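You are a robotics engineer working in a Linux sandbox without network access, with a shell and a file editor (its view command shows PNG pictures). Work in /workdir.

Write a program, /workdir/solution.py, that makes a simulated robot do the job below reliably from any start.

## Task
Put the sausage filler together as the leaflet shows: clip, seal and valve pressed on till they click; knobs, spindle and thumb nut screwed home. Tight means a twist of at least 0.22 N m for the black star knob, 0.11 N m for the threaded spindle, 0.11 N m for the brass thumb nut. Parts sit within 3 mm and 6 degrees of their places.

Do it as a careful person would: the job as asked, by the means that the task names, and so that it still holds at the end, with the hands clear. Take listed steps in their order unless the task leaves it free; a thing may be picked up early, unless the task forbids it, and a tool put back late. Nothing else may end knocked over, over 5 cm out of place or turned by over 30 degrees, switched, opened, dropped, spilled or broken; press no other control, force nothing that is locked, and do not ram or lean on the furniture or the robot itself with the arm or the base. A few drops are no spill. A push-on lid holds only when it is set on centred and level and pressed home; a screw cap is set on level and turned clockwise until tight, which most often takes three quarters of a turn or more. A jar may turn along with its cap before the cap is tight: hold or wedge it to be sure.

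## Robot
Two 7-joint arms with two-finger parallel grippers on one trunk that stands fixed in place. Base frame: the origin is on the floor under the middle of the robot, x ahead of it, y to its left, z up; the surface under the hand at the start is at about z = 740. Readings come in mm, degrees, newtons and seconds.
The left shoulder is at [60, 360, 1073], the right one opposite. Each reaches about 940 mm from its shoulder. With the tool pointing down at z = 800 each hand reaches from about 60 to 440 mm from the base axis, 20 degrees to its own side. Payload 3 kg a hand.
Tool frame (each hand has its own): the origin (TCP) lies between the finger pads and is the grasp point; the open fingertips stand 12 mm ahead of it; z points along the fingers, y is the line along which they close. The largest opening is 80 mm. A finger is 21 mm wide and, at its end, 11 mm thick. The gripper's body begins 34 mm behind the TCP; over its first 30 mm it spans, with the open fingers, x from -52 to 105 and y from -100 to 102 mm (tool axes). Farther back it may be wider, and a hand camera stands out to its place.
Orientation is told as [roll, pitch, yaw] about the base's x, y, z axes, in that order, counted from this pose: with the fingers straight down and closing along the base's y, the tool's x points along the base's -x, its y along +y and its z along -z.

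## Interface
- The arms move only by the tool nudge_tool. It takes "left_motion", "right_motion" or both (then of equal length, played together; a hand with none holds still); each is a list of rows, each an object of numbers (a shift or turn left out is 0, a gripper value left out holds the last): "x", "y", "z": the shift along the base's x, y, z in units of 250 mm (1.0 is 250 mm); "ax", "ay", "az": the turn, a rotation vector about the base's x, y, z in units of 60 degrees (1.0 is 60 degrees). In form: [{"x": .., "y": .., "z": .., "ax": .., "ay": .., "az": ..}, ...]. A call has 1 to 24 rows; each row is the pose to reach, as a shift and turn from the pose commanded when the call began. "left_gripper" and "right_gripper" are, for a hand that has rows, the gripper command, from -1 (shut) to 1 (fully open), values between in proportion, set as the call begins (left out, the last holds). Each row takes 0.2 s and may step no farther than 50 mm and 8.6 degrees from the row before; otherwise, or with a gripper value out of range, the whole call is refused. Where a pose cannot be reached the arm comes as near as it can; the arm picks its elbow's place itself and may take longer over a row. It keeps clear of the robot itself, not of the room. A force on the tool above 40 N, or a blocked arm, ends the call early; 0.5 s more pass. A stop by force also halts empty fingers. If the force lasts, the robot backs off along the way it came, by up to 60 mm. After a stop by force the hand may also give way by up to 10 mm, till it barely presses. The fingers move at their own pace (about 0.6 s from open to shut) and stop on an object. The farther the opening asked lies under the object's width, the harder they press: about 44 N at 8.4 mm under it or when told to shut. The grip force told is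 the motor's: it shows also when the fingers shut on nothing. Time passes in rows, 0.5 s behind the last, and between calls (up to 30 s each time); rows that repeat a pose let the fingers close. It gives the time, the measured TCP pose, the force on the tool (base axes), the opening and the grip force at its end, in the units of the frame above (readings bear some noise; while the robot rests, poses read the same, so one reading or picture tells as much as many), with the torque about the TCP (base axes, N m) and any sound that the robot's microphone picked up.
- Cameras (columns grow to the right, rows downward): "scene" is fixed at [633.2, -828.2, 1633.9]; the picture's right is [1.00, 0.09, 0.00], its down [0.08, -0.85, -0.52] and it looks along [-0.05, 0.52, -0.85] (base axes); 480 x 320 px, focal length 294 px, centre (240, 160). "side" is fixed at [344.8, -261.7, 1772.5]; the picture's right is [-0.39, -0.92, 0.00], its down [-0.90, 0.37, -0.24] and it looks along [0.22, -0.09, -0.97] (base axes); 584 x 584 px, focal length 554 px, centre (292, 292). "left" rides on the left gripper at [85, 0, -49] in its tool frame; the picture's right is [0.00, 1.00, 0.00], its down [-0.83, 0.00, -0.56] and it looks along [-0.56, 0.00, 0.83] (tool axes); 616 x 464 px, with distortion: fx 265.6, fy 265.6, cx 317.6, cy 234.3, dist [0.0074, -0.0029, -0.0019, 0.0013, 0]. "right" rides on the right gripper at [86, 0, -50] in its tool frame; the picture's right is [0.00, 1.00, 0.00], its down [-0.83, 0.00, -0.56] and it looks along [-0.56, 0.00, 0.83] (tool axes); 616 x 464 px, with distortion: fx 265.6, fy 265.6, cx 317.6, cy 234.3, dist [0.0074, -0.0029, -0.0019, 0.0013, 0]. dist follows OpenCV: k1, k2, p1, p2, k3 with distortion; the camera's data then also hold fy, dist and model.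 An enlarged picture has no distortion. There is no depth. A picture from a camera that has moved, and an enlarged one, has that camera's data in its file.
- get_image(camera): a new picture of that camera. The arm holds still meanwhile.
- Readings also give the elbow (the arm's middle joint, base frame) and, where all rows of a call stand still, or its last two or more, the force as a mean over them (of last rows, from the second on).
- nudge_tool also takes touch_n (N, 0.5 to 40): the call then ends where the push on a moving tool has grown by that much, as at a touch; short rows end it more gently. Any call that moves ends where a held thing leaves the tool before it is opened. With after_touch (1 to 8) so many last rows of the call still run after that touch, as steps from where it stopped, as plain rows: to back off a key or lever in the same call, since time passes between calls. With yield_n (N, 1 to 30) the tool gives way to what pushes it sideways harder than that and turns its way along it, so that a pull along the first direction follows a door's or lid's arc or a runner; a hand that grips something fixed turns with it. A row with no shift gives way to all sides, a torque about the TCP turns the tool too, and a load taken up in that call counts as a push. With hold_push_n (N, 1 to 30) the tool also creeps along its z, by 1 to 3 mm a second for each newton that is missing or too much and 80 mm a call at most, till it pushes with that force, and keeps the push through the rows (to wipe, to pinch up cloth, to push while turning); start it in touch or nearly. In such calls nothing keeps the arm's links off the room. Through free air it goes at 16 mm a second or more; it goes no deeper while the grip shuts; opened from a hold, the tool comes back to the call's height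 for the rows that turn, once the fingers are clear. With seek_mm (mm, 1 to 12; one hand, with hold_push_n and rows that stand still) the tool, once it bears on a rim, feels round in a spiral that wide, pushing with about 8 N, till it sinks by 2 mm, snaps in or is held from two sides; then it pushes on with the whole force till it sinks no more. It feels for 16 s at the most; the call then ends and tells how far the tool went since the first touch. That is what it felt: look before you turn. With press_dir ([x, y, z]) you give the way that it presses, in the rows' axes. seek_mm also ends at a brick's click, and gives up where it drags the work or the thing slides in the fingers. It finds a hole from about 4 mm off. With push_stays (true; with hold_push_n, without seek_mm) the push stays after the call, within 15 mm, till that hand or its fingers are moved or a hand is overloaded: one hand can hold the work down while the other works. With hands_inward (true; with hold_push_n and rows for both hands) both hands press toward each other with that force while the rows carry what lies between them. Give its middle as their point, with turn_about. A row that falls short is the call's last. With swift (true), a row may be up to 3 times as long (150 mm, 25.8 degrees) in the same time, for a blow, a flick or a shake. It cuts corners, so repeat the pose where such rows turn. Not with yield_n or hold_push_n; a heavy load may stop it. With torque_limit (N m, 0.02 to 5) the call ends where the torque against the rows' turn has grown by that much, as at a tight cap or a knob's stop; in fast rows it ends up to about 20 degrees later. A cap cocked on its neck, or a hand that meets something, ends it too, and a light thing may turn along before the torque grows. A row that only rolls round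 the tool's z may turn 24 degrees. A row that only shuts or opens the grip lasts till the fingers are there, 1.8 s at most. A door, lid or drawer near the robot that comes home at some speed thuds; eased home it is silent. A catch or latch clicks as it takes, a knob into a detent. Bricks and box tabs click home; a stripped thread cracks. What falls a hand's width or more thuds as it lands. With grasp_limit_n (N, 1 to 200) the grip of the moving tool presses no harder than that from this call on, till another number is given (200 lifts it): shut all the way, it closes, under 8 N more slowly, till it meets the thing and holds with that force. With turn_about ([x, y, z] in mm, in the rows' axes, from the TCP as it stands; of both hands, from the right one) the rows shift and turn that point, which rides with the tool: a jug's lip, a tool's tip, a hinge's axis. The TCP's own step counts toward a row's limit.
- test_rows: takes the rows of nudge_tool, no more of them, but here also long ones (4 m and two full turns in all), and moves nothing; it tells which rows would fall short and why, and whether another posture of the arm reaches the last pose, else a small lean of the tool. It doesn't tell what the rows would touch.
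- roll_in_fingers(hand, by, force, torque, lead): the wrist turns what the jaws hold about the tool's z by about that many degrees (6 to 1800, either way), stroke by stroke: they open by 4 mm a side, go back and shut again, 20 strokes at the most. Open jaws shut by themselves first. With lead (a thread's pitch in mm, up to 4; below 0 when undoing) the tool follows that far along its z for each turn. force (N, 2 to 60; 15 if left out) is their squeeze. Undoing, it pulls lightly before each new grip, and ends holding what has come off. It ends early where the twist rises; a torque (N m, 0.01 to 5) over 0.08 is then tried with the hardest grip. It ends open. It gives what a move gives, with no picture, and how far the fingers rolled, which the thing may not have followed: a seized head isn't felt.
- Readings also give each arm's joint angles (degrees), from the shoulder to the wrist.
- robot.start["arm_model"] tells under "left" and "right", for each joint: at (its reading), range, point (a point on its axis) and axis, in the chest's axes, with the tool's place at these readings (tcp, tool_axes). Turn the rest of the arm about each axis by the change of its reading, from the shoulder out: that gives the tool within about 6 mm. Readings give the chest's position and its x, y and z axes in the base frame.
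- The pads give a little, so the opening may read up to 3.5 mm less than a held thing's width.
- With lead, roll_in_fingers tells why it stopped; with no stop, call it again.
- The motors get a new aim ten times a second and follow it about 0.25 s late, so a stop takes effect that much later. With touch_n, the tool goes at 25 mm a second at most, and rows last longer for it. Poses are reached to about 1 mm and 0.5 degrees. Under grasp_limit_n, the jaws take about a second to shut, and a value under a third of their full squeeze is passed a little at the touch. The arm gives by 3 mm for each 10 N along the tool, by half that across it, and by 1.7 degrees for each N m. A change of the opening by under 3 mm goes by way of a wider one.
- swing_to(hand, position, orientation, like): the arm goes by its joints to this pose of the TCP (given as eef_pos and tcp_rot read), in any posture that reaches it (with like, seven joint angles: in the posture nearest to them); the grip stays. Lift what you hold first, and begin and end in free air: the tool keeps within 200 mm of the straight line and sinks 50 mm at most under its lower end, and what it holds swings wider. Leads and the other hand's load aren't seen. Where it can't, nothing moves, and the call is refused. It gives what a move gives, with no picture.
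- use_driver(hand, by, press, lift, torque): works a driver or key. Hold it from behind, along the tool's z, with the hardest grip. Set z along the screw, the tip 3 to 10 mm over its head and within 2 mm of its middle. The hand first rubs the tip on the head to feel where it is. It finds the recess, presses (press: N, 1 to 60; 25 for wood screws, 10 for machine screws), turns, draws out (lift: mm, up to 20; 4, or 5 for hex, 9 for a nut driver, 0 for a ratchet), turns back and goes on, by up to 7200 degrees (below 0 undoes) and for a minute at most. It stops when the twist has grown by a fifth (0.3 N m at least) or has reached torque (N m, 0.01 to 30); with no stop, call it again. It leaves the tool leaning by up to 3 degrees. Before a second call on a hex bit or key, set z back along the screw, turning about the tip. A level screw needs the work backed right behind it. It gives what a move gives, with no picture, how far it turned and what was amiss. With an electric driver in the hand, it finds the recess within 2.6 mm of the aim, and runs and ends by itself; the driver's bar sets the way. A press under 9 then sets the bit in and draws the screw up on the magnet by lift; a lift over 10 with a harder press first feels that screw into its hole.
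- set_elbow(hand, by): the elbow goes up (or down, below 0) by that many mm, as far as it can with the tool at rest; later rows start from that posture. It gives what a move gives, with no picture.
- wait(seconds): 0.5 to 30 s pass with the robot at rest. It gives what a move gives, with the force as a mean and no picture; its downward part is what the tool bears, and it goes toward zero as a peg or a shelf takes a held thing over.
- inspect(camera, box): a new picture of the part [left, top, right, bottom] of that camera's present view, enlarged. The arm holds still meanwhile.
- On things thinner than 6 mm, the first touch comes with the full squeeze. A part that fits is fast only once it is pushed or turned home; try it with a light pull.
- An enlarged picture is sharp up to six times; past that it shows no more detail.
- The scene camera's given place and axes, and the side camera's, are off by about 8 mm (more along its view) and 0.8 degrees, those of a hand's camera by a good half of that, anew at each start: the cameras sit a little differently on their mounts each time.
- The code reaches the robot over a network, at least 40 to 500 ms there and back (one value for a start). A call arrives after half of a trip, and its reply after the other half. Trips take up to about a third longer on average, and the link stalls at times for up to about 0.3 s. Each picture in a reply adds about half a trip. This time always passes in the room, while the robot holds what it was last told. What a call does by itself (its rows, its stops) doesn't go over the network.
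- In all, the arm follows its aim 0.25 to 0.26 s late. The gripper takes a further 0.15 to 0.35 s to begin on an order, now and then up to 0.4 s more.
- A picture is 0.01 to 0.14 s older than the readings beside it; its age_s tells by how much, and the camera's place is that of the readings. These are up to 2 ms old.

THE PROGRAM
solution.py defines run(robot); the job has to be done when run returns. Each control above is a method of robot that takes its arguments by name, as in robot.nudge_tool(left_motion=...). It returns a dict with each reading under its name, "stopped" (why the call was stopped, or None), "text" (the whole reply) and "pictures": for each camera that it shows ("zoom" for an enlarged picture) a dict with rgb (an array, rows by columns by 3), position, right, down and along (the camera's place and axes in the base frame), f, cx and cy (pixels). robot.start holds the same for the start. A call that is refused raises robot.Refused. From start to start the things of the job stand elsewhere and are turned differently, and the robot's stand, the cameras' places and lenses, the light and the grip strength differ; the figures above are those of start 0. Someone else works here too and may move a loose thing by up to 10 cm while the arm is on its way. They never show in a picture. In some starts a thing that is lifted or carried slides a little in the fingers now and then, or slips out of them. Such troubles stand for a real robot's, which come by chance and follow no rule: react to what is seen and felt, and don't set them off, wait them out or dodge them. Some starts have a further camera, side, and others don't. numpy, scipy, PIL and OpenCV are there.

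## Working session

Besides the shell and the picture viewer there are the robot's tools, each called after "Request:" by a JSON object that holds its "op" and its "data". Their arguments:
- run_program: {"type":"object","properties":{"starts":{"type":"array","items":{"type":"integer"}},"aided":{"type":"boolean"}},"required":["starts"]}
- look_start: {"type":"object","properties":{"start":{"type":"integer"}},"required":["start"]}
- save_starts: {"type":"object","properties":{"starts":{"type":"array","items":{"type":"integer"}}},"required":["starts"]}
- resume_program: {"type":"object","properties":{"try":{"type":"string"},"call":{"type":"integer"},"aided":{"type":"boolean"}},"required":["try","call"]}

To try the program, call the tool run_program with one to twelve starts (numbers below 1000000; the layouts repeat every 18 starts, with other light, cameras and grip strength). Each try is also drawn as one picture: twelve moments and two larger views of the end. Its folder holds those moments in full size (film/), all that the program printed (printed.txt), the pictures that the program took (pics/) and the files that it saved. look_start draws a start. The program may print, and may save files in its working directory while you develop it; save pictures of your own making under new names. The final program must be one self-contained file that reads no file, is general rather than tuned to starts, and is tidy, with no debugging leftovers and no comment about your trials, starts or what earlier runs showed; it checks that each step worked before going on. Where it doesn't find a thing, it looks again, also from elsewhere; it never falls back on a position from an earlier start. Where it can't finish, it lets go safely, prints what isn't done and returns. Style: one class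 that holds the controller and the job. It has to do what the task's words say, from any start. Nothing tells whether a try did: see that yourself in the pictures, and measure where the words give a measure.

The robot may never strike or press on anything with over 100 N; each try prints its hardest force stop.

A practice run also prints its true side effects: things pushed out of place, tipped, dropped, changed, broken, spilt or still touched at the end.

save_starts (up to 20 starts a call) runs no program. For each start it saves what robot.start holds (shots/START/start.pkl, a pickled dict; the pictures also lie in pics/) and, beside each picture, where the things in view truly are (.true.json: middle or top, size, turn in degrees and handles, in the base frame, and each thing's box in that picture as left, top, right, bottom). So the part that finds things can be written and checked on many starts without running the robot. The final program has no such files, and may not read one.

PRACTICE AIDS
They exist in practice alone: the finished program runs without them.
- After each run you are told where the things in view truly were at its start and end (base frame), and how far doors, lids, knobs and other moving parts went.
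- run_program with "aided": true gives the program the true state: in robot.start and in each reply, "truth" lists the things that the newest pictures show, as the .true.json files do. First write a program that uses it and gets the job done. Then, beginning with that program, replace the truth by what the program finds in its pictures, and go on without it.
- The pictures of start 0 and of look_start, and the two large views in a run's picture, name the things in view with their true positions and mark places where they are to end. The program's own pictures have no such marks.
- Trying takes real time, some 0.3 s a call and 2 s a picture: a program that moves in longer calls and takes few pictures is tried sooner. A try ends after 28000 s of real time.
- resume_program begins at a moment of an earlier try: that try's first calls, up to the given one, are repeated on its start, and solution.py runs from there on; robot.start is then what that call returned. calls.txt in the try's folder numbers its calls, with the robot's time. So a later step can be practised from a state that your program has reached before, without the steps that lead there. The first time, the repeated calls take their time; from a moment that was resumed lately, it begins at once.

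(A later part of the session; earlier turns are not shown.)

```bash
cd /workdir && cat src/g_job.py
```

```text
# ------------------------------------------------------------------------------------------------ job

class FillerJob:
    """The controller and the job.  A step that goes wrong raises RuntimeError and is tried anew."""

    def __init__(self, robot):
        self.robot, self.now = robot, dict(robot.start)
        chest = shift(*self.now["chest position"])
        chest[:3, :3] = np.transpose(self.now["chest axes"])
        self.arms = {}
        for hand, side in (("left", -1), ("right", 1)):
            picture = self.now["pictures"][hand]
            self.arm = self.arms[hand] = Record(
                hand=hand, side=side, shoulder=apply(chest, self.now["arm_model"][hand]["point"][0]),
                f=picture["f"], centre=np.array([picture["cx"], picture["cy"]]),
                size=np.array(np.shape(picture["rgb"])[1::-1]), correction=np.eye(4), calibrated=False)
            self.arm.mount = inv(self.tool) @ camera_pose(picture)
        self.table = 740.0                      # as the task tells, until it has been felt
        self.top = None                         # the map's cells that are on the table
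        self.strangers = np.zeros((0, 3))       # points on things that are not the job's
        self.at = {}                            # where the job's things are, apart from the one in the hand
        self.holder = {}                        # what each part sits in or on, if not the table
        self.held = None                        # the part in the hand, and the tool's pose in its frame
        self.lost = set()                       # parts that must be looked for before the work goes on
        self.reserved = np.zeros((0, 3))        # points of the room that the filler is going to need
        self.done = []
        self.clicked = False

    # ------------------------------------------------------------------------------------------ moving

    @property
    def tool(self):
        T = shift(*self.now[self.arm.hand + "_eef_pos"])
        T[:3, :3] = Rotation.from_euler("xyz", self.now[self.arm.hand + "_tcp_rot"], degrees=True).as_matrix()
        return T @ DOWN

    @property
    def width(self):
        return self.now[self.arm.hand + "_width"]

    def call(self, control, **arguments):
        try:
            reply = getattr(self.robot, control)(**arguments)
        except self.robot.Refused as refusal:
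            raise RuntimeError(f"{control} was refused: {refusal}") from None
        self.now.update(reply)
        self.clicked |= "snap" in reply["text"] or "heard: click" in reply["text"]
        return reply

    def rows(self, poses):
        back, rows, last = inv(self.tool), [], np.zeros(3)
        for T in poses:
            turn = turn_of(T @ back)
            last = turn * (1 - 360 / norm(turn)) if norm(turn - last) > 200 else turn
            numbers = np.r_[(T - self.tool)[:3, 3] / 250, last / 60]
            rows.append(dict(zip(("x", "y", "z", "ax", "ay", "az"), map(float, numbers))))
        return {self.arm.hand + "_motion": rows}

    def follow(self, poses, opening=None, **options):
        """Plays the poses in one call, and tells whether a touch or a twist ended it."""
        if opening is not None:
            options[self.arm.hand + "_gripper"] = float(np.clip(opening / 40 - 1, -1, 1))
        stopped = self.call("nudge_tool", **self.rows(poses), **options)["stopped"] or ""
        if self.held and ("left the tool" in stopped or self.width < 0.4 * self.held.width):
            name, self.at[self.held.name], self.held = self.held.name, self.load, None
            self.lost.add(name)
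            raise RuntimeError(f"the {name} slipped out of the fingers")
        if "limit" in stopped or "blocked" in stopped:
            raise RuntimeError("the hand met something")
        return bool(stopped)

    def move(self, target, step=20, far=False, **options):
        for _ in range(4):
            path = crossing(self.arm, self.tool, target, step) if far else route(self.tool, target, step)
            stopped = self.follow(path[:24], **options)
            if stopped or len(path) <= 24:
                break
        return stopped

    def settle(self, target):
        """Creeps up on a pose until the readings agree with it."""
        for _ in range(6):
            miss, turn = (target - self.tool)[:3, 3], turn_of(target @ inv(self.tool))
            if norm(miss * (1, 1, 0.6)) < 0.7 and norm(turn) < 0.5:
                break
            self.move(shift(*-miss * (0.3 if norm(miss) < 5 else 0)) @ target, step=8)
        if gap(self.tool, target) > 3 or norm(turn_of(target @ inv(self.tool))) > 2:
            raise RuntimeError("the arm falls short")

    def set_jaws(self, opening, **options):
        self.follow([self.tool] * 2, opening, **options)
        for _ in range(4):
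            if abs(self.width - opening) < 2 or (not opening and self.now[self.arm.hand + "_finger_force"] > 8):
                break
            self.follow([self.tool])

    def rise(self, height):
        self.move(raised(self.tool, height), step=12)

    def travel(self, target, opening=None, glance=False):
        """Goes up, across and down, high enough for the hand and its load to pass over everything."""
        start, boxes, points = self.tool, self.boxes(), self.points()
        height = max(start[2, 3], target[2, 3], self.table + (0 if self.held else 195))
        for height in np.arange(height, height + 300, 15):
            ends = [within_reach(self.arm, raised(T, height - T[2, 3])) for T in (start, target)]
            if all(min(clearance(self.arm, T, boxes, points)) > 22 for T in crossing(self.arm, *ends, 25)):
                break
        if gap(start, ends[0]) > 4:
            self.move(ends[0])
        self.move(ends[1], step=28 if self.held else 36, far=True, opening=opening)
        if glance:
            self.glance()
        if gap(self.tool, target) > 4:
            self.move(target, step=14)

    def reaches(self, stops):
        """Asks the robot whether the arm can take these poses one after the other."""
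        poses, last = [], self.tool
        for T in stops:
            poses += crossing(self.arm, last, T, 300)[12::13] + [T]
            last = T
        text = self.call("test_rows", **self.rows(poses))["text"]
        return "fall short" not in text

    def park(self):
        place = self.arm.shoulder + (190, -340 * self.arm.side, 60)
        self.travel(tool_pose(place, bearing(place - self.arm.shoulder) + 30 * self.arm.side), 80)

    def use(self, hand):
        """Goes on with that hand, once the other is out of its way."""
        if self.arm.hand != hand:
            self.park()
            self.arm = self.arms[hand]

    # ------------------------------------------------------------------------------------ what is where

    @property
    def load(self):
        return self.tool @ inv(self.held.grip)

    def family(self, name):
        """A thing and all that it carries."""
        return [name] + [n for child, holder in self.holder.items() if holder == name for n in self.family(child)]

    def bodies(self, names):
        return [(PARTS[name].shape, self.at[name]) for name in names]

    def occluders(self, skip):
        """All bodies but the skipped ones, the one in the hand included."""
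        held = [(PARTS[self.held.name].shape, self.load)] if self.held else []
        return self.bodies(name for name in self.at if name not in skip) + held

    def cloud(self, name):
        return apply(self.at[name], PARTS[name].shape.cloud)

    def points(self, skip=()):
        return np.vstack([self.strangers] + [self.cloud(name) for name in self.at if name not in skip])

    def boxes(self):
        if not self.held:
            return hand_boxes(80)
        return hand_boxes(self.width, apply(inv(self.held.grip), PARTS[self.held.name].shape.cloud))

    def loose(self):
        return [name for name in STEPS if name in self.at and name not in self.holder]

    def displace(self, name, motion):
        for member in self.family(name):
            self.at[member] = motion @ self.at[member]

    def whole(self, name):
        """The shape of a thing with all that it carries."""
        if len(self.family(name)) == 1:
            return PARTS[name].shape
        return solid(*[(apply(inv(self.at[name]) @ T, shape.vertices), shape.faces)
                       for shape, T in self.bodies(self.family(name))])

    # ----------------------------------------------------------------------------------------- looking

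    def look(self, point=None, size=0):
        """A view of the hand's camera: all of it, or size mm round a point."""
        arm, corner, extent = self.arm, np.zeros(2), self.arm.size
        if point is not None:
            seen = apply(inv(self.tool @ arm.mount @ arm.correction), point)
            extent = arm.size * np.clip(size * arm.f / max(seen[2], 20) / arm.size[1], 0.17, 1)
            corner = np.clip(to_pixels(arm, seen) - extent / 2, 0, arm.size - extent)
        reply = self.call("inspect", camera=arm.hand, box=[int(v) for v in (*corner, *corner + extent)])
        return make_view(reply["pictures"]["zoom"], self.tool, self.width, arm.correction)

    def viewpoint(self, point, distance, elevation, winding, lean=0):
        """A free pose whose camera looks at the point from about that far and that steeply."""
        yaw = bearing(point - self.arm.shoulder) + 45 * self.arm.side + winding
        tool = tool_pose((0, 0, 0), yaw, lean)
        camera = point + apply(spin(yaw) @ pitch(elevation), (-distance, 0, 0))
        tool = shift(*camera - (tool @ self.arm.mount)[:3, 3]) @ tool
        boxes, points = self.boxes(), self.points()
        for _ in range(30):
            tool = within_reach(self.arm, tool)
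            if min(*clearance(self.arm, tool, boxes, points), *headroom(tool, self.table)) > 28:
                break
            tool = raised(tool, 12)
        return tool

    def overview(self, places, height=450, winding=-120):
        """Wide views from above the given places."""
        views = []
        for x, y in places:
            self.travel(self.viewpoint(np.array([x, y, self.table]), height, 90, winding, 24), 80)
            views.append(self.look())
        return views

    def identify(self, name, views, allowed):
        """The places where the views may show a thing that is on the table, likeliest first."""
        spec = PARTS[name]
        patches = [(colour, shape, spec.rest) for colour, shape in spec.colours]
        if self.holder.get("valve") == name == "block":
            patches.append(("blue", SHAPES["valve"], IN_BLOCK["valve"]))
        shape, found = self.whole(name), []
        swing = 180 if tilt_of(spec.rest) > 10 else spec.repeat / 2
        seen = sightings(views, patches, self.table, allowed, 5 if "knob" in name else 3)
        for score, T in seen:
            if score > max(0.7, seen[0][0] - 0.22):
                near = [n for n in self.at if n not in self.family(name) and gap(self.at[n], T) < 250]
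                located = locate(views, shape, T @ spec.rest, 16, swing, self.bodies(near))
                if located.quality > 0.4:
                    found.append((score + located.quality, located.pose))
        return [T for _, T in sorted(found, key=lambda pair: -pair[0])]

    def find(self, name, views):
        """Looks for a thing in wide views, on ground that no other known thing takes."""
        taken = ground_of(self.bodies(n for n in self.at if n not in self.family(name)))
        found = self.identify(name, views, self.top & (cv2.dilate(taken, disc(4)) == 0))
        if "knob" in name:
            found = sorted(found, key=lambda T: gap(T, self.at.get(name, self.at["block"])))
            found = (T for T in map(self.true_knob, found) if T is not None)
        for T in found:
            if name in self.at:
                self.displace(name, T @ inv(self.at[name]))
            self.at[name] = T
            return True
        return False

    def true_knob(self, guess):
        """The pose of a knob from close by, unless it is the smaller knob of another kit."""
        self.travel(self.viewpoint(guess[:3, 3], 190, 65, -45), 80)
        view = self.look(guess[:3, 3] + 15 * UP, 75)
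        ours, theirs = (locate([view], shape, guess, 8, 30) for shape in (SHAPES["knob"], LOOK_ALIKE))
        return ours.pose if ours.quality > max(0.45, theirs.quality) else None

    def search_table(self, name, near=None):
        """Looks for a thing round where it was, then all over the table from two sides."""
        tours = [([(x, y) for y in (-700, -480, -260, -40, 180)], 420, winding)
                 for x, winding in ((480, -100), (700, -60))]
        if near is not None:
            tours.insert(0, ([near[:2] + offset for offset in ((-50, -90), (-50, 90), (40, 0))], 330, -100))
        for tour in tours:
            if self.find(name, self.overview(*tour)):
                return
        raise RuntimeError(f"the {name} is not to be seen")

    def calibrate(self, name):
        """Finds how the camera sits on the hand, and where a thing is, from views all round that thing."""
        middle, views = apply(self.at[name], (0, 0, 60)), []
        for winding, lean, elevation in ((-125, 0, 62), (-45, 0, 62), (45, 25, 75), (130, 25, 85), (130, -10, 55)):
            self.travel(self.viewpoint(middle, 270, elevation, winding * self.arm.side, lean), 80)
            views.append(self.look(middle, 230))
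        for attempt in range(4):
            found = align_camera(views, self.whole(name), self.at[name])
            self.displace(name, found.pose @ inv(self.at[name]))
            self.arm.correction = self.arm.correction @ found.camera
            for view in views:
                view.pose = view.pose @ found.camera
            if attempt and found.quality > 0.6:
                self.arm.calibrated = True
                return
        self.arm.correction = np.eye(4)
        self.lost.add(name)
        raise RuntimeError(f"the views of the {name} do not agree")

    def feel_table(self):
        """Takes the table's height with a light touch of the fingertips where it is bare."""
        place = self.free_spots(35, self.at["base"][:3, 3] - (200, 200, 0))[0]
        tool = tool_pose(place, bearing(place - self.arm.shoulder))
        self.travel(raised(tool, 60), 40)
        self.move(raised(tool, 24), step=5, touch_n=6)
        touched = self.move(raised(tool, 2), step=1, touch_n=3)
        height = self.tool[2, 3] - 12
        self.rise(40)
        if touched and abs(height - self.table) < 12:
            for name in self.at:
                self.at[name] = raised(self.at[name], height - self.table)
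            self.table = height

    def survey(self):
        """Finds the table, the job's things and whatever else stands there."""
        self.at, self.holder, self.lost = {}, {}, set()
        views = self.overview([(590, y) for y in (-640, -440, -240, -40, 160)])
        self.top = table_top(views, self.table)
        if not self.find("base", views):
            self.search_table("base")
        self.strangers = strangers(views, self.bodies(["base"]), self.table, self.top)
        self.feel_table()
        before = self.arm.correction
        self.calibrate("base")
        for view in views:
            view.pose = view.pose @ inv(before) @ self.arm.correction
        self.top = table_top(views, self.table)
        self.at["block"] = np.eye(4)
        for name, seat in IN_BLOCK.items():
            self.at[name], self.holder[name] = seat, "block"
        for name in ("block", "barrel", "piston", "seal", "bridge", "nozzle", "crank", "clip", "nut",
                     "knob 1", "knob 2"):
            if not self.find(name, views):
                self.search_table(name)
        self.strangers = strangers(views, self.bodies(self.at), self.table, self.top)

    def glance(self):
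        """Checks that the things in sight are still where they were."""
        view = self.look()
        for name in [n for n in self.at if n not in self.holder]:
            family = self.family(name)
            if in_sight([view], self.cloud(name).mean(0)) and gap(self.at[name], view.pose) < 450:
                found = fit([view], self.bodies(family), self.at[name], (2, 2, 0, 0, 0, 1), (4, 3, 2),
                            self.occluders(family))
                if found.count > 20 and found.quality < 0.33:
                    self.lost.add(name)
        if self.lost:
            raise RuntimeError("not in sight where it was: " + ", ".join(self.lost))

    def measure(self, name):
        """Takes the pose of a standing part from close by."""
        spec, points = PARTS[name], self.cloud(name)
        view = self.look(points.mean(0), 1.1 * norm(np.ptp(points, axis=0)) + 20)
        swing = 12 if spec.repeat or tilt_of(self.at[name]) > 10 else 0
        found = locate([view], spec.shape, self.at[name], 8, swing, self.occluders([name]))
        if found.quality < 0.42:
            self.lost.add("block" if self.holder.get(name) == "block" else name)
            raise RuntimeError(f"the {name} is not where it was")
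        self.displace(name, found.pose @ inv(self.at[name]))

    def study(self, name):
        """Measures a part from the side on which the mark that tells its turn is best seen."""
        middle, mark = self.cloud(name).mean(0), apply(self.at[name], PARTS[name].mark)
        views = [self.viewpoint(middle, 210, 62, winding) for winding in range(-130, 131, 26)]
        self.travel(min(views, key=lambda T: norm(((T @ self.arm.mount)[:3, 3] - mark) * (1, 1, 0.5))), 80)
        self.measure(name)

    def check_filler(self, views, filler=None):
        """How the filler seems shifted in these views.  What is too much for an error of sight is kept."""
        filler = filler or self.family("base")
        found = fit(views, self.bodies(filler), self.at["base"], (2, 2, 0, 0, 0, 0.7), (5, 3, 2, 1.2, 1),
                    self.occluders(filler))
        if found.quality < 0.33:
            self.lost.add("base")
            raise RuntimeError("the filler is not where it was")
        if gap(found.motion @ self.at["base"], self.at["base"]) > 2.5:
            self.displace("base", found.motion)
            return np.eye(4)
        return found.motion

    def check_load(self, view):
        """Measures how the part sits in the fingers: first with room for a slide, then closely if there is none."""
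        body, others = [(PARTS[self.held.name].shape, self.load)], self.bodies(self.at)
        found = fit([view], body, self.tool, (4, 0.4, 4, 0.5, 6, 1), (10, 8, 6, 4, 3, 2, 1.2, 1), others)
        if gap(found.motion @ self.tool, self.tool) < 4 and norm(turn_of(found.motion)) < 4:
            near = fit([view], body, self.tool, (1.5, 0.4, 0.15, 0.5, 1.5, 1), (4, 3, 2, 1.2, 1), others)
            found = near if near.quality > found.quality - 0.15 else found
        if found.quality > 0.4:
            self.held.grip = inv(found.motion @ self.load) @ self.tool

    def look_at_load(self):
        points = apply(self.load, PARTS[self.held.name].shape.cloud)
        return self.look((points.min(0) + points.max(0)) / 2, norm(np.ptp(points, axis=0)) + 25)
```

```bash
cd /workdir && cat src/h_plans.py
```

```text
    # ---------------------------------------------------------------------------------------- planning

    def pick_cost(self, name, T, grip, points):
        """How awkward it is to take a part that lies at T by this grip, or to leave it there."""
        tool = T @ grip.pose
        cost = burden(self.arm, (tool, raised(tool, 45)), hand_boxes(grip.opening), points, self.table, (3, 4))
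        if np.isinf(cost) or distances(grip.pose, HAND, PARTS[name].shape.cloud).min() < 3:
            return np.inf
        return cost + lean_of(tool) / 12 + grip.handicap

    def picks(self, name, points):
        """The grips by which a part can be taken where it lies, with their costs, the best first."""
        costs = [(self.pick_cost(name, self.at[name], grip, points), grip) for grip in PARTS[name].grips]
        return sorted((pair for pair in costs if np.isfinite(pair[0])), key=lambda pair: pair[0])

    def best_turn(self, name, grip, release, points, known):
        """The turn at which a part is best seated with the tool at that pose on it, and how awkward that is."""
        spec, costs = PARTS[name], {}
        seat = self.at[spec.parent] @ spec.seat
        turns = range(0, 360, 90 if name == "crank" else spec.repeat or 15)
        if name == "nozzle":
            turns = [bearing(inv(seat)[:3, :3] @ UP) - bearing(-grip[:3, 2])]
        for turn in turns:
            tools = [seat @ spin(turn) @ shift(z=depth) @ grip for depth in (spec.stop, spec.entry + 6)]
            key = np.round(tools[0], 1).tobytes()
            if key not in known:
                known[key] = burden(self.arm, tools, hand_boxes(release), points, self.table, (-1, 3))
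                known[key] += lean_of(tools[0]) / 6 - twist(self.arm, tools[0]) / 150 if spec.thread else 0
            costs[turn] = known[key]
            if name == "crank":
                costs[turn] += abs(wrap(yaw_of(inv(self.at["base"]) @ seat) + turn)) // 45 * 6
            if name == "barrel":
                costs[turn] += grip[1, 3] / 20
        return min(costs.items(), key=lambda pair: pair[1])

    def seatings(self, name):
        """The grips by which a part can be seated, each with its cost and the part's best turn."""
        points, known, found = self.points([name]), {}, []
        for grip in PARTS[name].grips:
            if grip.seats and not (PARTS[name].upright and lean_of(grip.pose) > 4):
                turn, cost = self.best_turn(name, grip.pose, grip.release, points, known)
                found += [(cost, grip, turn)] * int(np.isfinite(cost))
        return found

    def free_spots(self, radius, near, skip=()):
        """Places on the table with room for a thing of that radius, handiest first."""
        free = self.top.astype(np.uint8)
        free[cells_of(np.vstack([self.points(skip), self.reserved]))] = 0
        room = cv2.distanceTransform(cv2.morphologyEx(free, cv2.MORPH_OPEN, disc(8)), cv2.DIST_L2, 5) * CELL
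        spots = lattice(XS[::10], YS[::10], [self.table])
        spare = room[cells_of(spots)] - radius
        away = np.array([norm((spots - arm.shoulder)[:, :2], axis=1) for arm in (self.arm, self.arms["right"])])
        costs = 70 / spare.clip(1) + norm(spots - near, axis=1) / 200 + ((abs(away - 540) / 200) ** 4).mean(0)
        usable = (spare > 18) & (away > 330).all(0) & (away < 770).all(0)
        return [spots[k] for k in np.argsort(costs) if usable[k]]

    def plan_aside(self, name, wanted):
        """A grip and a free place for a loose part, where the right hand can take it by one of the wanted grips."""
        start, points, arm = self.at[name], self.points([name]), self.arm
        later = np.vstack([points, self.reserved])
        picks = self.picks(name, points)[:8]
        middle = (self.cloud(name).min(0) + self.cloud(name).max(0)) * (0.5, 0.5, 0) + self.table * UP
        radius = norm((self.cloud(name) - middle)[:, :2], axis=1).max()
        options = []
        for rank, spot in enumerate(self.free_spots(radius, middle, [name])[:90:3] if picks else []):
            for angle in range(-180, 180, 30):
                T = shift(*spot - middle) @ about(middle, angle) @ start
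                self.arm = self.arms["right"]
                again = min(self.pick_cost(name, T, grip, later) for grip in wanted[:12])
                self.arm = arm
                again += rank / 4 + abs(angle) / 180
                options += [(cost + again + self.pick_cost(name, T, grip, points), grip, T)
                            for cost, grip in picks if np.isfinite(again)]
            if rank >= 2 and any(np.isfinite(cost) for cost, _, _ in options):
                break
        for cost, grip, T in sorted(options, key=lambda entry: entry[0])[:8]:
            if np.isfinite(cost) and self.reaches([start @ grip.pose, raised(start @ grip.pose, 60), T @ grip.pose]):
                return grip, T
        return None

    def filler_cloud(self, base, before=None):
        """Points of the filler with its base at that pose, as it is going to be before that step."""
        at = {"base": base}
        for name in STEPS[:STEPS.index(before) if before else None]:
            at[name] = at[PARTS[name].parent] @ PARTS[name].seat
        return np.vstack([apply(T, PARTS[name].shape.cloud) for name, T in at.items()])

    def hemmed_in(self, base):
        """The parts that could not be taken when their turn comes, with the filler built at that pose."""
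        block = [self.cloud(name) for name in self.family("block")]
        fixed = np.vstack([self.strangers, block[0]])
        found = set()
        for name in self.loose() + self.family("block")[1:]:
            if gap(self.at[name], base) < 260:
                others = block[1:] if name not in self.holder else []
                points = np.vstack([fixed, self.filler_cloud(base, name), *others])
                if not any(np.isfinite(self.pick_cost(name, self.at[name], grip, points))
                           for grip in PARTS[name].grips) and self.picks(name, fixed):
                    found.add(name)
        return found

    def nozzle_room(self, base):
        """What is in the way of the nozzle and the clip with the base at that pose."""
        nozzle = base @ PARTS["barrel"].seat @ PARTS["nozzle"].seat
        tools = [base @ tool_pose((0, -FLANGE - reach, 45), 90) for reach in (35, 66)]
        tools.append(base @ tool_pose((0, -FLANGE, 70), 90, -25))
        if np.isinf(max(strain(self.arm, tool) for tool in tools)):
            return {"out of reach"}
        tube = apply(nozzle, lattice([0], [0], span(0, 115, 10)))
        clouds = {name: self.cloud(name) for name in self.at if name not in self.family("base") + ["barrel", "nozzle"]}
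        return {name for name, points in {**clouds, "strangers": self.strangers}.items() if len(points) and (
            min(min(clearance(self.arm, tool, hand_boxes(40), points)) for tool in tools) < 10
            or norm((points[:, None] - tube) * (1, 1, 0.8), axis=2).min() < 27)}

    def post_grip(self, path, side, points):
        """A grip on a post that can be kept while the base goes along the path."""
        options = []
        for grip in PARTS["base"].grips:
            tools = [B @ shift(side * POST) @ grip.pose for B in (path[0], path[len(path) // 2], path[-1])]
            if abs(twist(self.arm, tools[2]) - twist(self.arm, tools[0])) < 170:
                cost = sum(burden(self.arm, [T], hand_boxes(grip.opening), points, self.table, (4, 6)) for T in tools)
                options.append((cost + lean_of(grip.pose) / 3, grip))
        cost, grip = min(options, key=lambda pair: pair[0])
        return Record(**{**vars(grip), "pose": shift(side * POST) @ grip.pose}) if np.isfinite(cost) else None

    def plan_base(self):
        """The cheapest way to walk the base to where the filler can be built.

        Gives the pivots, the parts that are in the way, and the points of the room that must stay free.
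        """
        loose, filler = set(self.loose()), self.family("base")
        clouds = {name: self.cloud(name) for name in self.at if name not in filler}
        clouds["strangers"] = self.strangers
        fixed = self.points([*loose, *filler])
        plate = lattice(span(-110, 110, 20), span(-60, 72, 20), [0])
        ahead = lattice(span(-45, 45, 15), span(-195, -60, 15), [0])
        queue, visited, order = [(0, 0, "reached", self.at["base"], [], set())], set(), itertools.count(1)
        while queue and next(order) < 100000:
            cost, _, stage, base, pivots, blockers = heapq.heappop(queue)
            if stage == "checked":
                swept = [apply(B, plate) for _, path in pivots for B in path]
                return pivots, blockers, np.vstack([self.filler_cloud(base), apply(base, ahead), *swept])
            if stage == "roomy":
                if all(self.post_grip(path, side, fixed) is not None for side, path in pivots):
                    more = self.hemmed_in(base) - blockers
                    if more <= loose:
                        heapq.heappush(queue, (cost + len(more), next(order), "checked", base, pivots, blockers | more))
                continue
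            heading = bearing(base[:3, 3] - self.arm.shoulder) - yaw_of(base)
            work = max(strain(self.arm, base @ tool_pose(point, heading))
                       for point in ((POST, 0, 225), (-POST, 0, 225), (0, 0, 310)))
            if np.isfinite(work) and (more := self.nozzle_room(base) - blockers) <= loose:
                heapq.heappush(queue, (cost + len(more) + work / 3, next(order), "roomy", base, pivots, blockers | more))
            for side, angle in lattice(SIDES, (-90, -70, -50, -32, -16, 16, 32, 50, 70, 90)):
                path = pivoting(base, side, angle, 10)
                key = tuple(np.round([*path[-1][:2, 3] / 14, yaw_of(path[-1]) / 9]))
                posts = [apply(B, (side * POST, 0, 0)) for B in (path[0], path[-1])]
                if key in visited or len(pivots) > 4 or norm((posts - self.arm.shoulder)[:, :2], axis=1).max() > 860:
                    continue
                hit = {name for name, points in clouds.items() if in_sweep(path, points)}
                if hit <= loose and self.top[cells_of(apply(path[-1], plate * 1.15))].all():
                    visited.add(key)
                    heapq.heappush(queue, (cost + 1 + abs(angle) / 250 + len(hit - blockers), next(order), "reached",
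                                           path[-1], pivots + [(side, path)], blockers | hit))
        raise RuntimeError("there is no place to build the filler")
```

```bash
cd /workdir && cat src/i_handling.py dev.py
```

```text
    # ---------------------------------------------------------------------------------------- handling

    def take_hold(self, name, T, grip):
        """Comes down on a thing that is at T and shuts the fingers on it."""
        grasp = T @ grip.pose
        touched = self.move(raised(grasp, 22), step=8, touch_n=8)
        if not touched:
            self.settle(raised(grasp, 22))
            touched = self.move(grasp, step=4, touch_n=6)
        if not touched:
            self.settle(grasp)
            self.set_jaws(0, grasp_limit_n=200)
            if abs(self.width - grip.width) < 3:
                return
            self.set_jaws(grip.opening)
        self.lost.add("block" if self.holder.get(name) == "block" else name)
        raise RuntimeError(f"the fingers do not get the {name} as they should")

    def pick(self, name, grip):
        before = self.at[name]
        self.travel(raised(before @ grip.pose, 55), grip.opening, glance=True)
        self.measure(name)
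        if gap(before, self.at[name]) > 4 and np.isinf(self.pick_cost(name, self.at[name], grip, self.points([name]))):
            raise RuntimeError(f"the {name} needs another grip")
        self.take_hold(name, self.at[name], grip)
        miss = apply(inv(self.at[name] @ grip.pose), self.tool[:3, 3])
        self.held = Record(name=name, grip=grip.pose @ shift(*miss * (1, 0, 1)), width=grip.width,
                           release=grip.release, seats=grip.seats)
        axis = self.at.pop(name)[:3, 2]
        if self.holder.pop(name, None):
            self.move(shift(*42 * axis) @ self.tool, step=4)
        else:
            self.move(raised(self.tool, 32), step=8)
        self.check_load(self.look_at_load())

    def let_go(self):
        held, self.at[self.held.name], self.held = self.held, self.load, None
        self.set_jaws(held.release)

    def set_down(self, T):
        """Lowers the part in the hand on to the table at that pose, and leaves it."""
        name = self.held.name
        self.travel(raised(T @ self.held.grip, 25))
        self.check_load(self.look_at_load())
        if not self.move(raised(T @ self.held.grip, 10), step=4, touch_n=8):
            self.move(raised(T @ self.held.grip, -10), step=2, touch_n=5)
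        self.let_go()
        self.at[name] = T
        self.rise(55)
        self.measure(name)

    def set_aside(self, name, wanted=None):
        """Moves a loose part to a free place, or first a neighbour that leaves no room for the hand."""
        neighbours = [other for other in self.loose() if other != name and gap(self.at[other], self.at[name]) < 190]
        neighbours.sort(key=lambda other: gap(self.at[other], self.at[name]))
        for other, hand in itertools.product([name] * (name in self.loose()) + neighbours, ("right", "left")):
            arm, self.arm = self.arm, self.arms[hand]
            helps = other == name or (not self.picks(name, self.points([name]))
                                      and self.picks(name, self.points([name] + neighbours[:neighbours.index(other) + 1])))
            usual = [grip for grip in PARTS[other].grips if grip.seats and not grip.handicap]
            plan = helps and self.plan_aside(other, wanted if wanted and other == name else usual)
            self.arm = arm
            if plan:
                self.use(hand)
                if not self.arm.calibrated:
                    self.calibrate(other)
                self.pick(other, plan[0])
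                self.set_down(plan[1])
                self.use("right")
                return
        raise RuntimeError(f"there is no way to take the {name}")

    def pivot_base(self, side, path):
        """Lifts one end of the base a little by its post and swings it round the feet of the other end."""
        grip = self.post_grip(path, side, self.points(self.family("base")))
        if grip is None:
            raise RuntimeError("there is no room to take the base by its post")
        self.travel(raised(path[0] @ grip.pose, 60), grip.opening, glance=True)
        drift = self.check_filler([self.look(apply(path[0], (0, 0, 70)), 260)])
        path = pivoting(drift @ self.at["base"], side, wrap(yaw_of(path[-1]) - yaw_of(path[0])), 5.5)
        self.take_hold("base", path[0], grip)
        hold = inv(path[0]) @ self.tool
        try:
            self.follow([raised(B @ hold, 8) for B in path[:1] + path + path[-1:]] + [raised(path[-1] @ hold, 2)])
        finally:
            base = self.tool @ inv(hold)
            self.displace("base", shift(*base[:2, 3], path[0][2, 3]) @ spin(yaw_of(base)) @ inv(self.at["base"]))
            self.set_jaws(grip.opening)
            self.rise(65)
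        self.measure("base")

    def make_room(self):
        """Walks the base, and sets parts aside, until the filler can be built."""
        for _ in range(16):
            pivots, blockers, self.reserved = self.plan_base()
            if blockers:
                self.set_aside(min(blockers, key=lambda name: (not self.picks(name, self.points([name])),
                                                               gap(self.at[name], self.tool))))
            elif pivots:
                self.pivot_base(*pivots[0])
            else:
                return
        raise RuntimeError("the base does not get to a place with enough room")

    # ---------------------------------------------------------------------------------------- fitting

    def fetch(self, name):
        """Takes a part by a grip with which it can be seated."""
        for _ in range(5):
            if PARTS[name].mark is not None:
                self.study(name)
            seatings = sorted(self.seatings(name), key=lambda entry: entry[0])
            if not seatings:
                raise RuntimeError(f"there is no room to seat the {name}")
            points, start = self.points([name]), self.at[name]
            options = [(cost + self.pick_cost(name, start, grip, points), grip, turn) for cost, grip, turn in seatings]
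            for cost, grip, turn in sorted(options, key=lambda entry: entry[0])[:6]:
                grasp, end = start @ grip.pose, self.seat_of(name) @ spin(turn) @ shift(z=PARTS[name].entry) @ grip.pose
                if np.isfinite(cost) and self.reaches([grasp, raised(grasp, 55), end]):
                    self.pick(name, grip)
                    return
            self.set_aside(name, [grip for _, grip, _ in seatings])
        raise RuntimeError(f"the {name} does not come to lie so that it can be taken")

    def seat_of(self, name):
        return self.at[PARTS[name].parent] @ PARTS[name].seat

    def insert(self, name):
        """Brings the part in the hand to its seat and pushes it in as far as it goes by itself."""
        spec, drift, way = PARTS[name], np.eye(4), -self.seat_of(name)[:3, 2]
        turn, cost = self.best_turn(name, self.held.grip, self.held.release - 5, self.points(), {})

        def tool_at(depth):
            return drift @ self.seat_of(name) @ spin(turn) @ shift(z=depth) @ self.held.grip

        def short():
            return (tool_at(spec.stop) - self.tool)[:3, 3] @ way

        self.travel(raised(tool_at(spec.entry + 7), 25))
        for attempt in range(3):
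            self.settle(tool_at(spec.entry + 7))
            views = [self.look_at_load(), self.look(self.seat_of(name)[:3, 3], 220)]
            drift = self.check_filler(views)
            self.check_load(views[0])
            self.settle(tool_at(spec.entry + 7))
            self.clicked, felt = False, False
            self.move(tool_at(spec.stop - 6), step=2, touch_n=8 if name in ("barrel", "nozzle") else 5)
            if short() > spec.play and not self.clicked:
                felt = self.follow([self.tool] * 4, hold_push_n=10, seek_mm=4 + attempt, press_dir=way.tolist())
            if spec.clicks and not spec.stop and not self.clicked and short() < 8:
                self.move(shift(*14 * way) @ self.tool, step=1, touch_n=20)
            if self.clicked or short() < spec.play + felt:
                self.clicked &= not spec.stop
                return self.seat_of(name) @ spin(turn)
            self.move(shift(*-way * (spec.entry + 7 - spec.stop - short())) @ self.tool, step=4)
        raise RuntimeError(f"the {name} does not go in")

    def press_seal(self):
        """Presses the seal, which has dropped into the barrel, down with both fingertips until it clicks."""
        tools = [self.at["piston"] @ shift(z=15 + 12) @ spin(angle) @ DOWN for angle in ALL_ROUND]
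        points = self.points(["barrel", "piston", "seal"])
        tool = min(tools, key=lambda T: burden(self.arm, [T], hand_boxes(43), points, self.table, (0, 3))
                   + norm(turn_of(T @ inv(self.tool))) / 60)
        if gap(self.tool, tool) > 70:
            self.travel(raised(tool, 55))
        self.move(raised(tool, 55), far=True, opening=43)
        self.settle(raised(tool, 22))
        for force in (6, 20):
            if not self.clicked:
                self.move(raised(tool, -9), step=1.5, touch_n=force)
        if not self.clicked and self.tool[2, 3] - tool[2, 3] > 1.2:
            raise RuntimeError("the seal does not click")

    def stroke(self, angle, lead=0, **options):
        """Rolls the upright tool clockwise, following a thread of that pitch."""
        start, count = self.tool, int(abs(angle) / 23.5) + 1
        return self.follow([raised(about(start[:3, 3], -a) @ start, -lead * a / 360)
                            for a in np.arange(1, count + 1) * angle / count], **options)

    def screw(self, name):
        """Runs a threaded part that stands in its seat down, stroke by stroke, and tightens it."""
        spec, grip, centre = PARTS[name].thread, PARTS[name].grips[0], self.tool[:2, 3]
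        home = self.seat_of(name)[2, 3] + grip.pose[2, 3]

        def wound():
            return self.now[self.arm.hand + "_joint angles"][6]

        def straighten():
            upright = tool_pose((*centre, max(self.tool[2, 3], home - 1)), yaw_of(self.tool @ DOWN))
            if gap(upright, self.tool) > 1.2 or lean_of(self.tool) > 0.8:
                self.move(upright)

        for _ in range(16):
            if wound() < 80:
                self.set_jaws(0, grasp_limit_n=12)
                if abs(self.width - grip.width) > 4:
                    self.set_jaws(grip.release)
                    self.lost.add(name)
                    raise RuntimeError(f"the {name} is not between the fingers")
                if self.stroke(100 - wound(), spec.lead, torque_limit=spec.limit) and self.tool[2, 3] - home < 3:
                    break
            self.set_jaws(grip.release)
            self.stroke(-60 * ((200 + wound()) // 60))
            straighten()
        self.follow([self.tool], grasp_limit_n=200)
        for _ in range(8):
            reply = self.call("roll_in_fingers", hand=self.arm.hand, by=240, torque=spec.torque)
            if "rose to the torque" in reply["text"]:
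                return
            straighten()
        raise RuntimeError(f"the {name} does not get tight")

    def start_thread(self, name):
        """Turns a part that is held aslant into its thread as far as the arm can, and lets it go."""
        start, centre, lead = self.tool, self.load[:3, 3], PARTS[name].thread.lead
        boxes, points, path = hand_boxes(self.held.release), self.points(), []
        for angle in range(7, 169, 7):
            tool = raised(about(centre, -angle) @ start, -lead * angle / 360)
            if np.isinf(burden(self.arm, [tool], boxes, points, self.table, (2, 5))):
                break
            path.append(tool)
        if path:
            self.follow(path, torque_limit=0.3)
        self.let_go()
        self.rise(50)

    def regrip(self, name):
        """Sets the open fingers round a threaded part that stands in its seat, straight from above."""
        points = self.points([name])
        upright = [grip for grip in PARTS[name].grips if grip.seats and lean_of(grip.pose) < 1]
        grip = min(upright, key=lambda grip: self.pick_cost(name, self.at[name], grip, points))
        self.travel(raised(self.at[name] @ grip.pose, 50), grip.opening)
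        self.inspect_seat(name)
        self.take_hold(name, self.at[name], grip)

    def inspect_seat(self, name):
        """Measures a part that is in or above its seat, and gives how far it is from home."""
        spec, seat, points = PARTS[name], self.seat_of(name), self.cloud(name)
        views = [self.look(points.mean(0), norm(np.ptp(points, axis=0)) + 35), self.look(points.mean(0), 240)]
        filler = [other for other in self.family("base") if other != name]
        drift = self.check_filler(views, filler)
        offset = apply(inv(seat), self.at[name][:3, 3]) * (1, 1, 0)
        start = drift @ seat @ shift(*offset) @ spin(yaw_of(inv(seat) @ self.at[name]))
        turns = span(-spec.repeat / 2, spec.repeat / 2, 6) if spec.thread else [0]
        heights = np.arange(0, spec.entry + 3, 1.5)
        start, _ = search(views[:1], spec.shape, [start @ shift(z=z) @ spin(a) for a in turns for z in heights[::4]],
                          (lattice([0], [0], np.arange(-3, 3.1, 1.5))) @ start[:3, :3].T, 1.2, self.occluders([name]))
        slack = (0.7, 0.7, 2.5, 0.3, 6 if name == "crank" else 0.5, 2.5 if spec.repeat else 0)
        found = fit(views[:1], [(spec.shape, start)], start, slack, (4, 3, 2, 1.2, 1), self.occluders([name]))
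        if found.quality < 0.35:
            self.lost.add(name)
            raise RuntimeError(f"the {name} is not to be seen in its place")
        seen = inv(seat) @ inv(drift) @ found.motion @ start
        self.at[name] = seat @ shift(*seen[:2, 3], seen[2, 3] * (seen[2, 3] > 3)) @ spin(yaw_of(seen))
        return norm(seen[:3, 3])

    def mount(self, name):
        """One step of the leaflet, taken up wherever an earlier go at it left off."""
        spec, seated = PARTS[name], self.holder.get(name) == PARTS[name].parent
        if self.held and (self.held.name != name or not self.held.seats):
            self.put_away()
        self.use("right")
        if seated and spec.thread:
            self.regrip(name)
        elif not (seated and name == "seal"):
            if not self.held:
                if name in ("barrel", "nozzle", "clip") and not seated:
                    self.make_room()
                self.fetch(name)
            place = self.insert(name)
            aslant = spec.thread and lean_of(self.tool) > 3
            if aslant:
                self.start_thread(name)
            elif not spec.thread:
                self.let_go()
            self.held, self.at[name], self.holder[name] = None, raised(place, spec.stop), spec.parent
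            if aslant:
                self.regrip(name)
        if spec.thread:
            self.screw(name)
            self.set_jaws(spec.grips[0].release)
        if name == "seal":
            self.rise(20)
            self.press_seal()
        self.rise(60)
        if self.inspect_seat(name) > 3:
            raise RuntimeError(f"the {name} does not sit in its place")
        if spec.mark is not None:
            self.study(name)

    # ---------------------------------------------------------------------------------------- the whole

    def put_away(self):
        """Leaves the part in the hand on a free place of the table."""
        name, load = self.held.name, self.load
        rest = spin(yaw_of(load @ inv(PARTS[name].rest))) @ PARTS[name].rest
        radius = norm(apply(rest, PARTS[name].shape.cloud)[:, :2], axis=1).max()
        boxes, points = hand_boxes(self.held.release), self.points()
        for spot in self.free_spots(radius, load[:3, 3]):
            for angle in (0, 45, -45, 90, -90):
                T = shift(*spot) @ spin(angle) @ rest
                if np.isfinite(burden(self.arm, [T @ self.held.grip], boxes, points, self.table - 1, (3, 4))):
                    self.set_down(T)
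                    return
        raise RuntimeError(f"there is no free place for the {name}")

    def recover(self):
        """Gets the hand clear, and looks for whatever is not where it was thought to be."""
        self.move(within_reach(self.arm, raised(self.tool, 50)), step=6, touch_n=15)
        if self.lost and self.held:
            self.put_away()
        for name in sorted(self.lost):
            self.holder.pop(name, None)
            self.search_table(name, self.at[name][:3, 3])
            self.lost.remove(name)

    def attempt(self, step, *arguments):
        for tries in itertools.count(1):
            try:
                if tries > 1:
                    self.recover()
                return step(*arguments)
            except RuntimeError as trouble:
                if tries == 8:
                    raise
                print(f"Trying again, since {trouble}.")

    def withdraw(self):
        if self.held:
            self.put_away()
        self.park()

    def run(self):
        try:
            self.arm = self.arms["left"]
            self.attempt(self.use, "right")
            self.attempt(self.survey)
            for name in STEPS:
                self.attempt(self.mount, name)
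                self.done.append(name)
            print("The filler is put together.")
        except RuntimeError as trouble:
            print(f"Giving up, since {trouble}. Not done:", ", ".join(STEPS[len(self.done):]))
        try:
            self.lost.clear()
            self.attempt(self.withdraw)
        except RuntimeError as trouble:
            print(f"The hand is not clear, since {trouble}.")


def run(robot):
    FillerJob(robot).run()
import pickle,time,os,re,traceback
import job
from job import *
from data import KEY,OFF,draw
np.set_printoptions(precision=1,suppress=True,linewidth=200)
STD=('time','left_','right_','chest','left joints','right joints')
def short(t):
    t=' | '.join(l for l in t.split('\n') if not l.startswith(STD))
    t=re.sub(r'\(\w+ hand\): the force on the tool changed by as much as was asked[^|]*','TOUCH',t)
    return re.sub(r'; the commanded pose[^|]*','',t)
class Dev(FillerJob):
    def __init__(s,robot,state=None):
        s.n=0; s.k=0; s.truth=[]; s.t0=time.time()
        if state:
            s.lost=set(); s.__dict__.update(pickle.load(open(state,'rb'))); s.robot=robot
            if isinstance(s.reserved,list): s.reserved=np.zeros((0,3))
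            for a in s.arms.values(): a.calibrated=getattr(a,'calibrated',a.hand=='right')
        else: FillerJob.__init__(s,robot)
    def say(s,*a): print(f'[{s.n} {s.now["time"]:.0f}s]',*a,flush=True,file=open('log.txt','a'))
    def dump(s,tag):
        d={k:v for k,v in s.__dict__.items() if k!='robot'}; d['now']={k:v for k,v in s.now.items() if k!='pictures'}
        pickle.dump(d,open(f'state_{s.n}_{tag.replace(" ","")}.pkl','wb'))
    def call(s,control,**a):
        s.n+=1
        r=FillerJob.call(s,control,**a)
        if control=='inspect':
            s.truth=r.get('truth') or []
            s.__dict__.setdefault('alltruth',{}).update({(t['name'],round(t['centre'][1]/40) if 'star' in t['name'] else 0):t for t in s.truth})
        elif short(r['text']) and not (control=='test_rows' and 'fall short' not in r['text']):
            s.say('   ',control,s.tool[:3,3],'w',s.width,{k:v for k,v in a.items() if 'motion' not in k and k!='press_dir'},short(r['text'])[:230])
        return r
    def look(s,*a):
        s.view=FillerJob.look(s,*a); s.recent=(getattr(s,'recent',[])+[s.view])[-2:]; return s.view
    def dump_clean(s,tag):
        v,r=s.__dict__.pop('view',0),s.__dict__.pop('recent',0); s.dump(tag)
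    def error(s,name,T,truth=None):
        k=name.split()[0]; c=apply(T,-np.array(OFF[k]))
        ts=[t for t in (s.truth if truth is None else truth) if KEY.get(t['name'])==k]
        if not ts: return ''
        t=min(ts,key=lambda t:norm(c-t['centre'])); rep=PARTS[name].repeat
        yaw=bearing(-T[:3,2]) if k=='nozzle' else yaw_of(T)
        rep=360 if k=='nozzle' else rep
        return f"err {c-t['centre']} yaw {(yaw-t['yaw']+rep/2)%rep-rep/2 if rep else 0:.1f} tilt {tilt_of(T):.1f}/{t['tilt']}"
    def note(s,tag,name,T,view=None,bodies=None):
        s.k+=1; s.say(f'  #{s.k}',tag,name,T[:3,3],f'q{LAST[0]:.2f}',s.error(name,T))
        im=draw(view or s.view,bodies or [(PARTS[name].shape,T)],s.occluders([name] if bodies is None else s.family('base')) if not(s.held and s.held.name==name) else s.bodies(s.at))
        cv2.imwrite(f'o{s.k:03d}_{tag}_{name.replace(" ","")}.jpg',im[...,::-1])
    def measure(s,name):
        try: FillerJob.measure(s,name)
        finally: s.note('measure',name,s.at[name])
    def check_load(s,view,*a):
        g=s.held.grip; r=FillerJob.check_load(s,view,*a); d=g@inv(s.held.grip)
        s.note('load',s.held.name,s.load,view); s.say('      grip change',d[:3,3],turn_of(d)); return r
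    def check_filler(s,views,*a):
        m=np.eye(4)
        try: m=FillerJob.check_filler(s,views,*a)
        finally: s.note('filler','base',m@s.at['base'],views[-1],[(a,m@b) for a,b in s.bodies(s.family('base'))])
        return m
    def inspect_seat(s,name):
        try: r=FillerJob.inspect_seat(s,name); s.say('      off home %.1f'%r); return r
        finally: s.note('review',name,s.at[name],s.recent[0])
    def true_knob(s,g):
        r=FillerJob.true_knob(s,g); s.say('knob?',g[:2,3],r is not None,LAST[:2]); return r
    def calibrate(s,name):
        FillerJob.calibrate(s,name); s.say('calibrated',s.arm.correction[:3,3],turn_of(s.arm.correction),'table',round(s.table,1),LAST[0],s.error(name,s.at[name]))
    def survey(s):
        FillerJob.survey(s)
        for n in s.at: s.say('   ',n,s.at[n][:3,3],s.error(n,s.at[n],list(s.alltruth.values())))
        s.dump_clean('survey')
    def mount(s,name,*a):
        s.dump_clean(name); s.say('=====',name,f'real {time.time()-s.t0:.0f}s'); return FillerJob.mount(s,name,*a)
    def pick(s,name,grip):
        T=s.at[name]@grip.pose; s.say('pick',name,s.arm.hand,f'w{grip.width} twist {twist(s.arm,T):.0f} lean {lean_of(T):.0f}'); return FillerJob.pick(s,name,grip)
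    def set_down(s,T): s.say('set down',T[:3,3]); return FillerJob.set_down(s,T)
    def pivot_base(s,side,path): s.say('pivot',side,path[-1][:2,3],round(yaw_of(path[-1]))); return FillerJob.pivot_base(s,side,path)
    def search_table(s,name,*a): s.say('SEARCH',name); return FillerJob.search_table(s,name,*a)
    def attempt(s,step,*a):
        def logged(*a):
            try: return step(*a)
            except RuntimeError as e:
                s.say('!!!!! TROUBLE',e); s.dump_clean('trouble'); raise
        return FillerJob.attempt(s,logged,*a)
    def recover(s):
        try: FillerJob.recover(s)
        except RuntimeError as e: s.say('!!!!! IN RECOVERY',e); raise
LAST=[0,0]
_fit=job.fit
def fit(*a,**k):
    r=_fit(*a,**k); LAST[:]=[round(float(r.quality),2),LAST[0]]; return r
job.fit=fit
```

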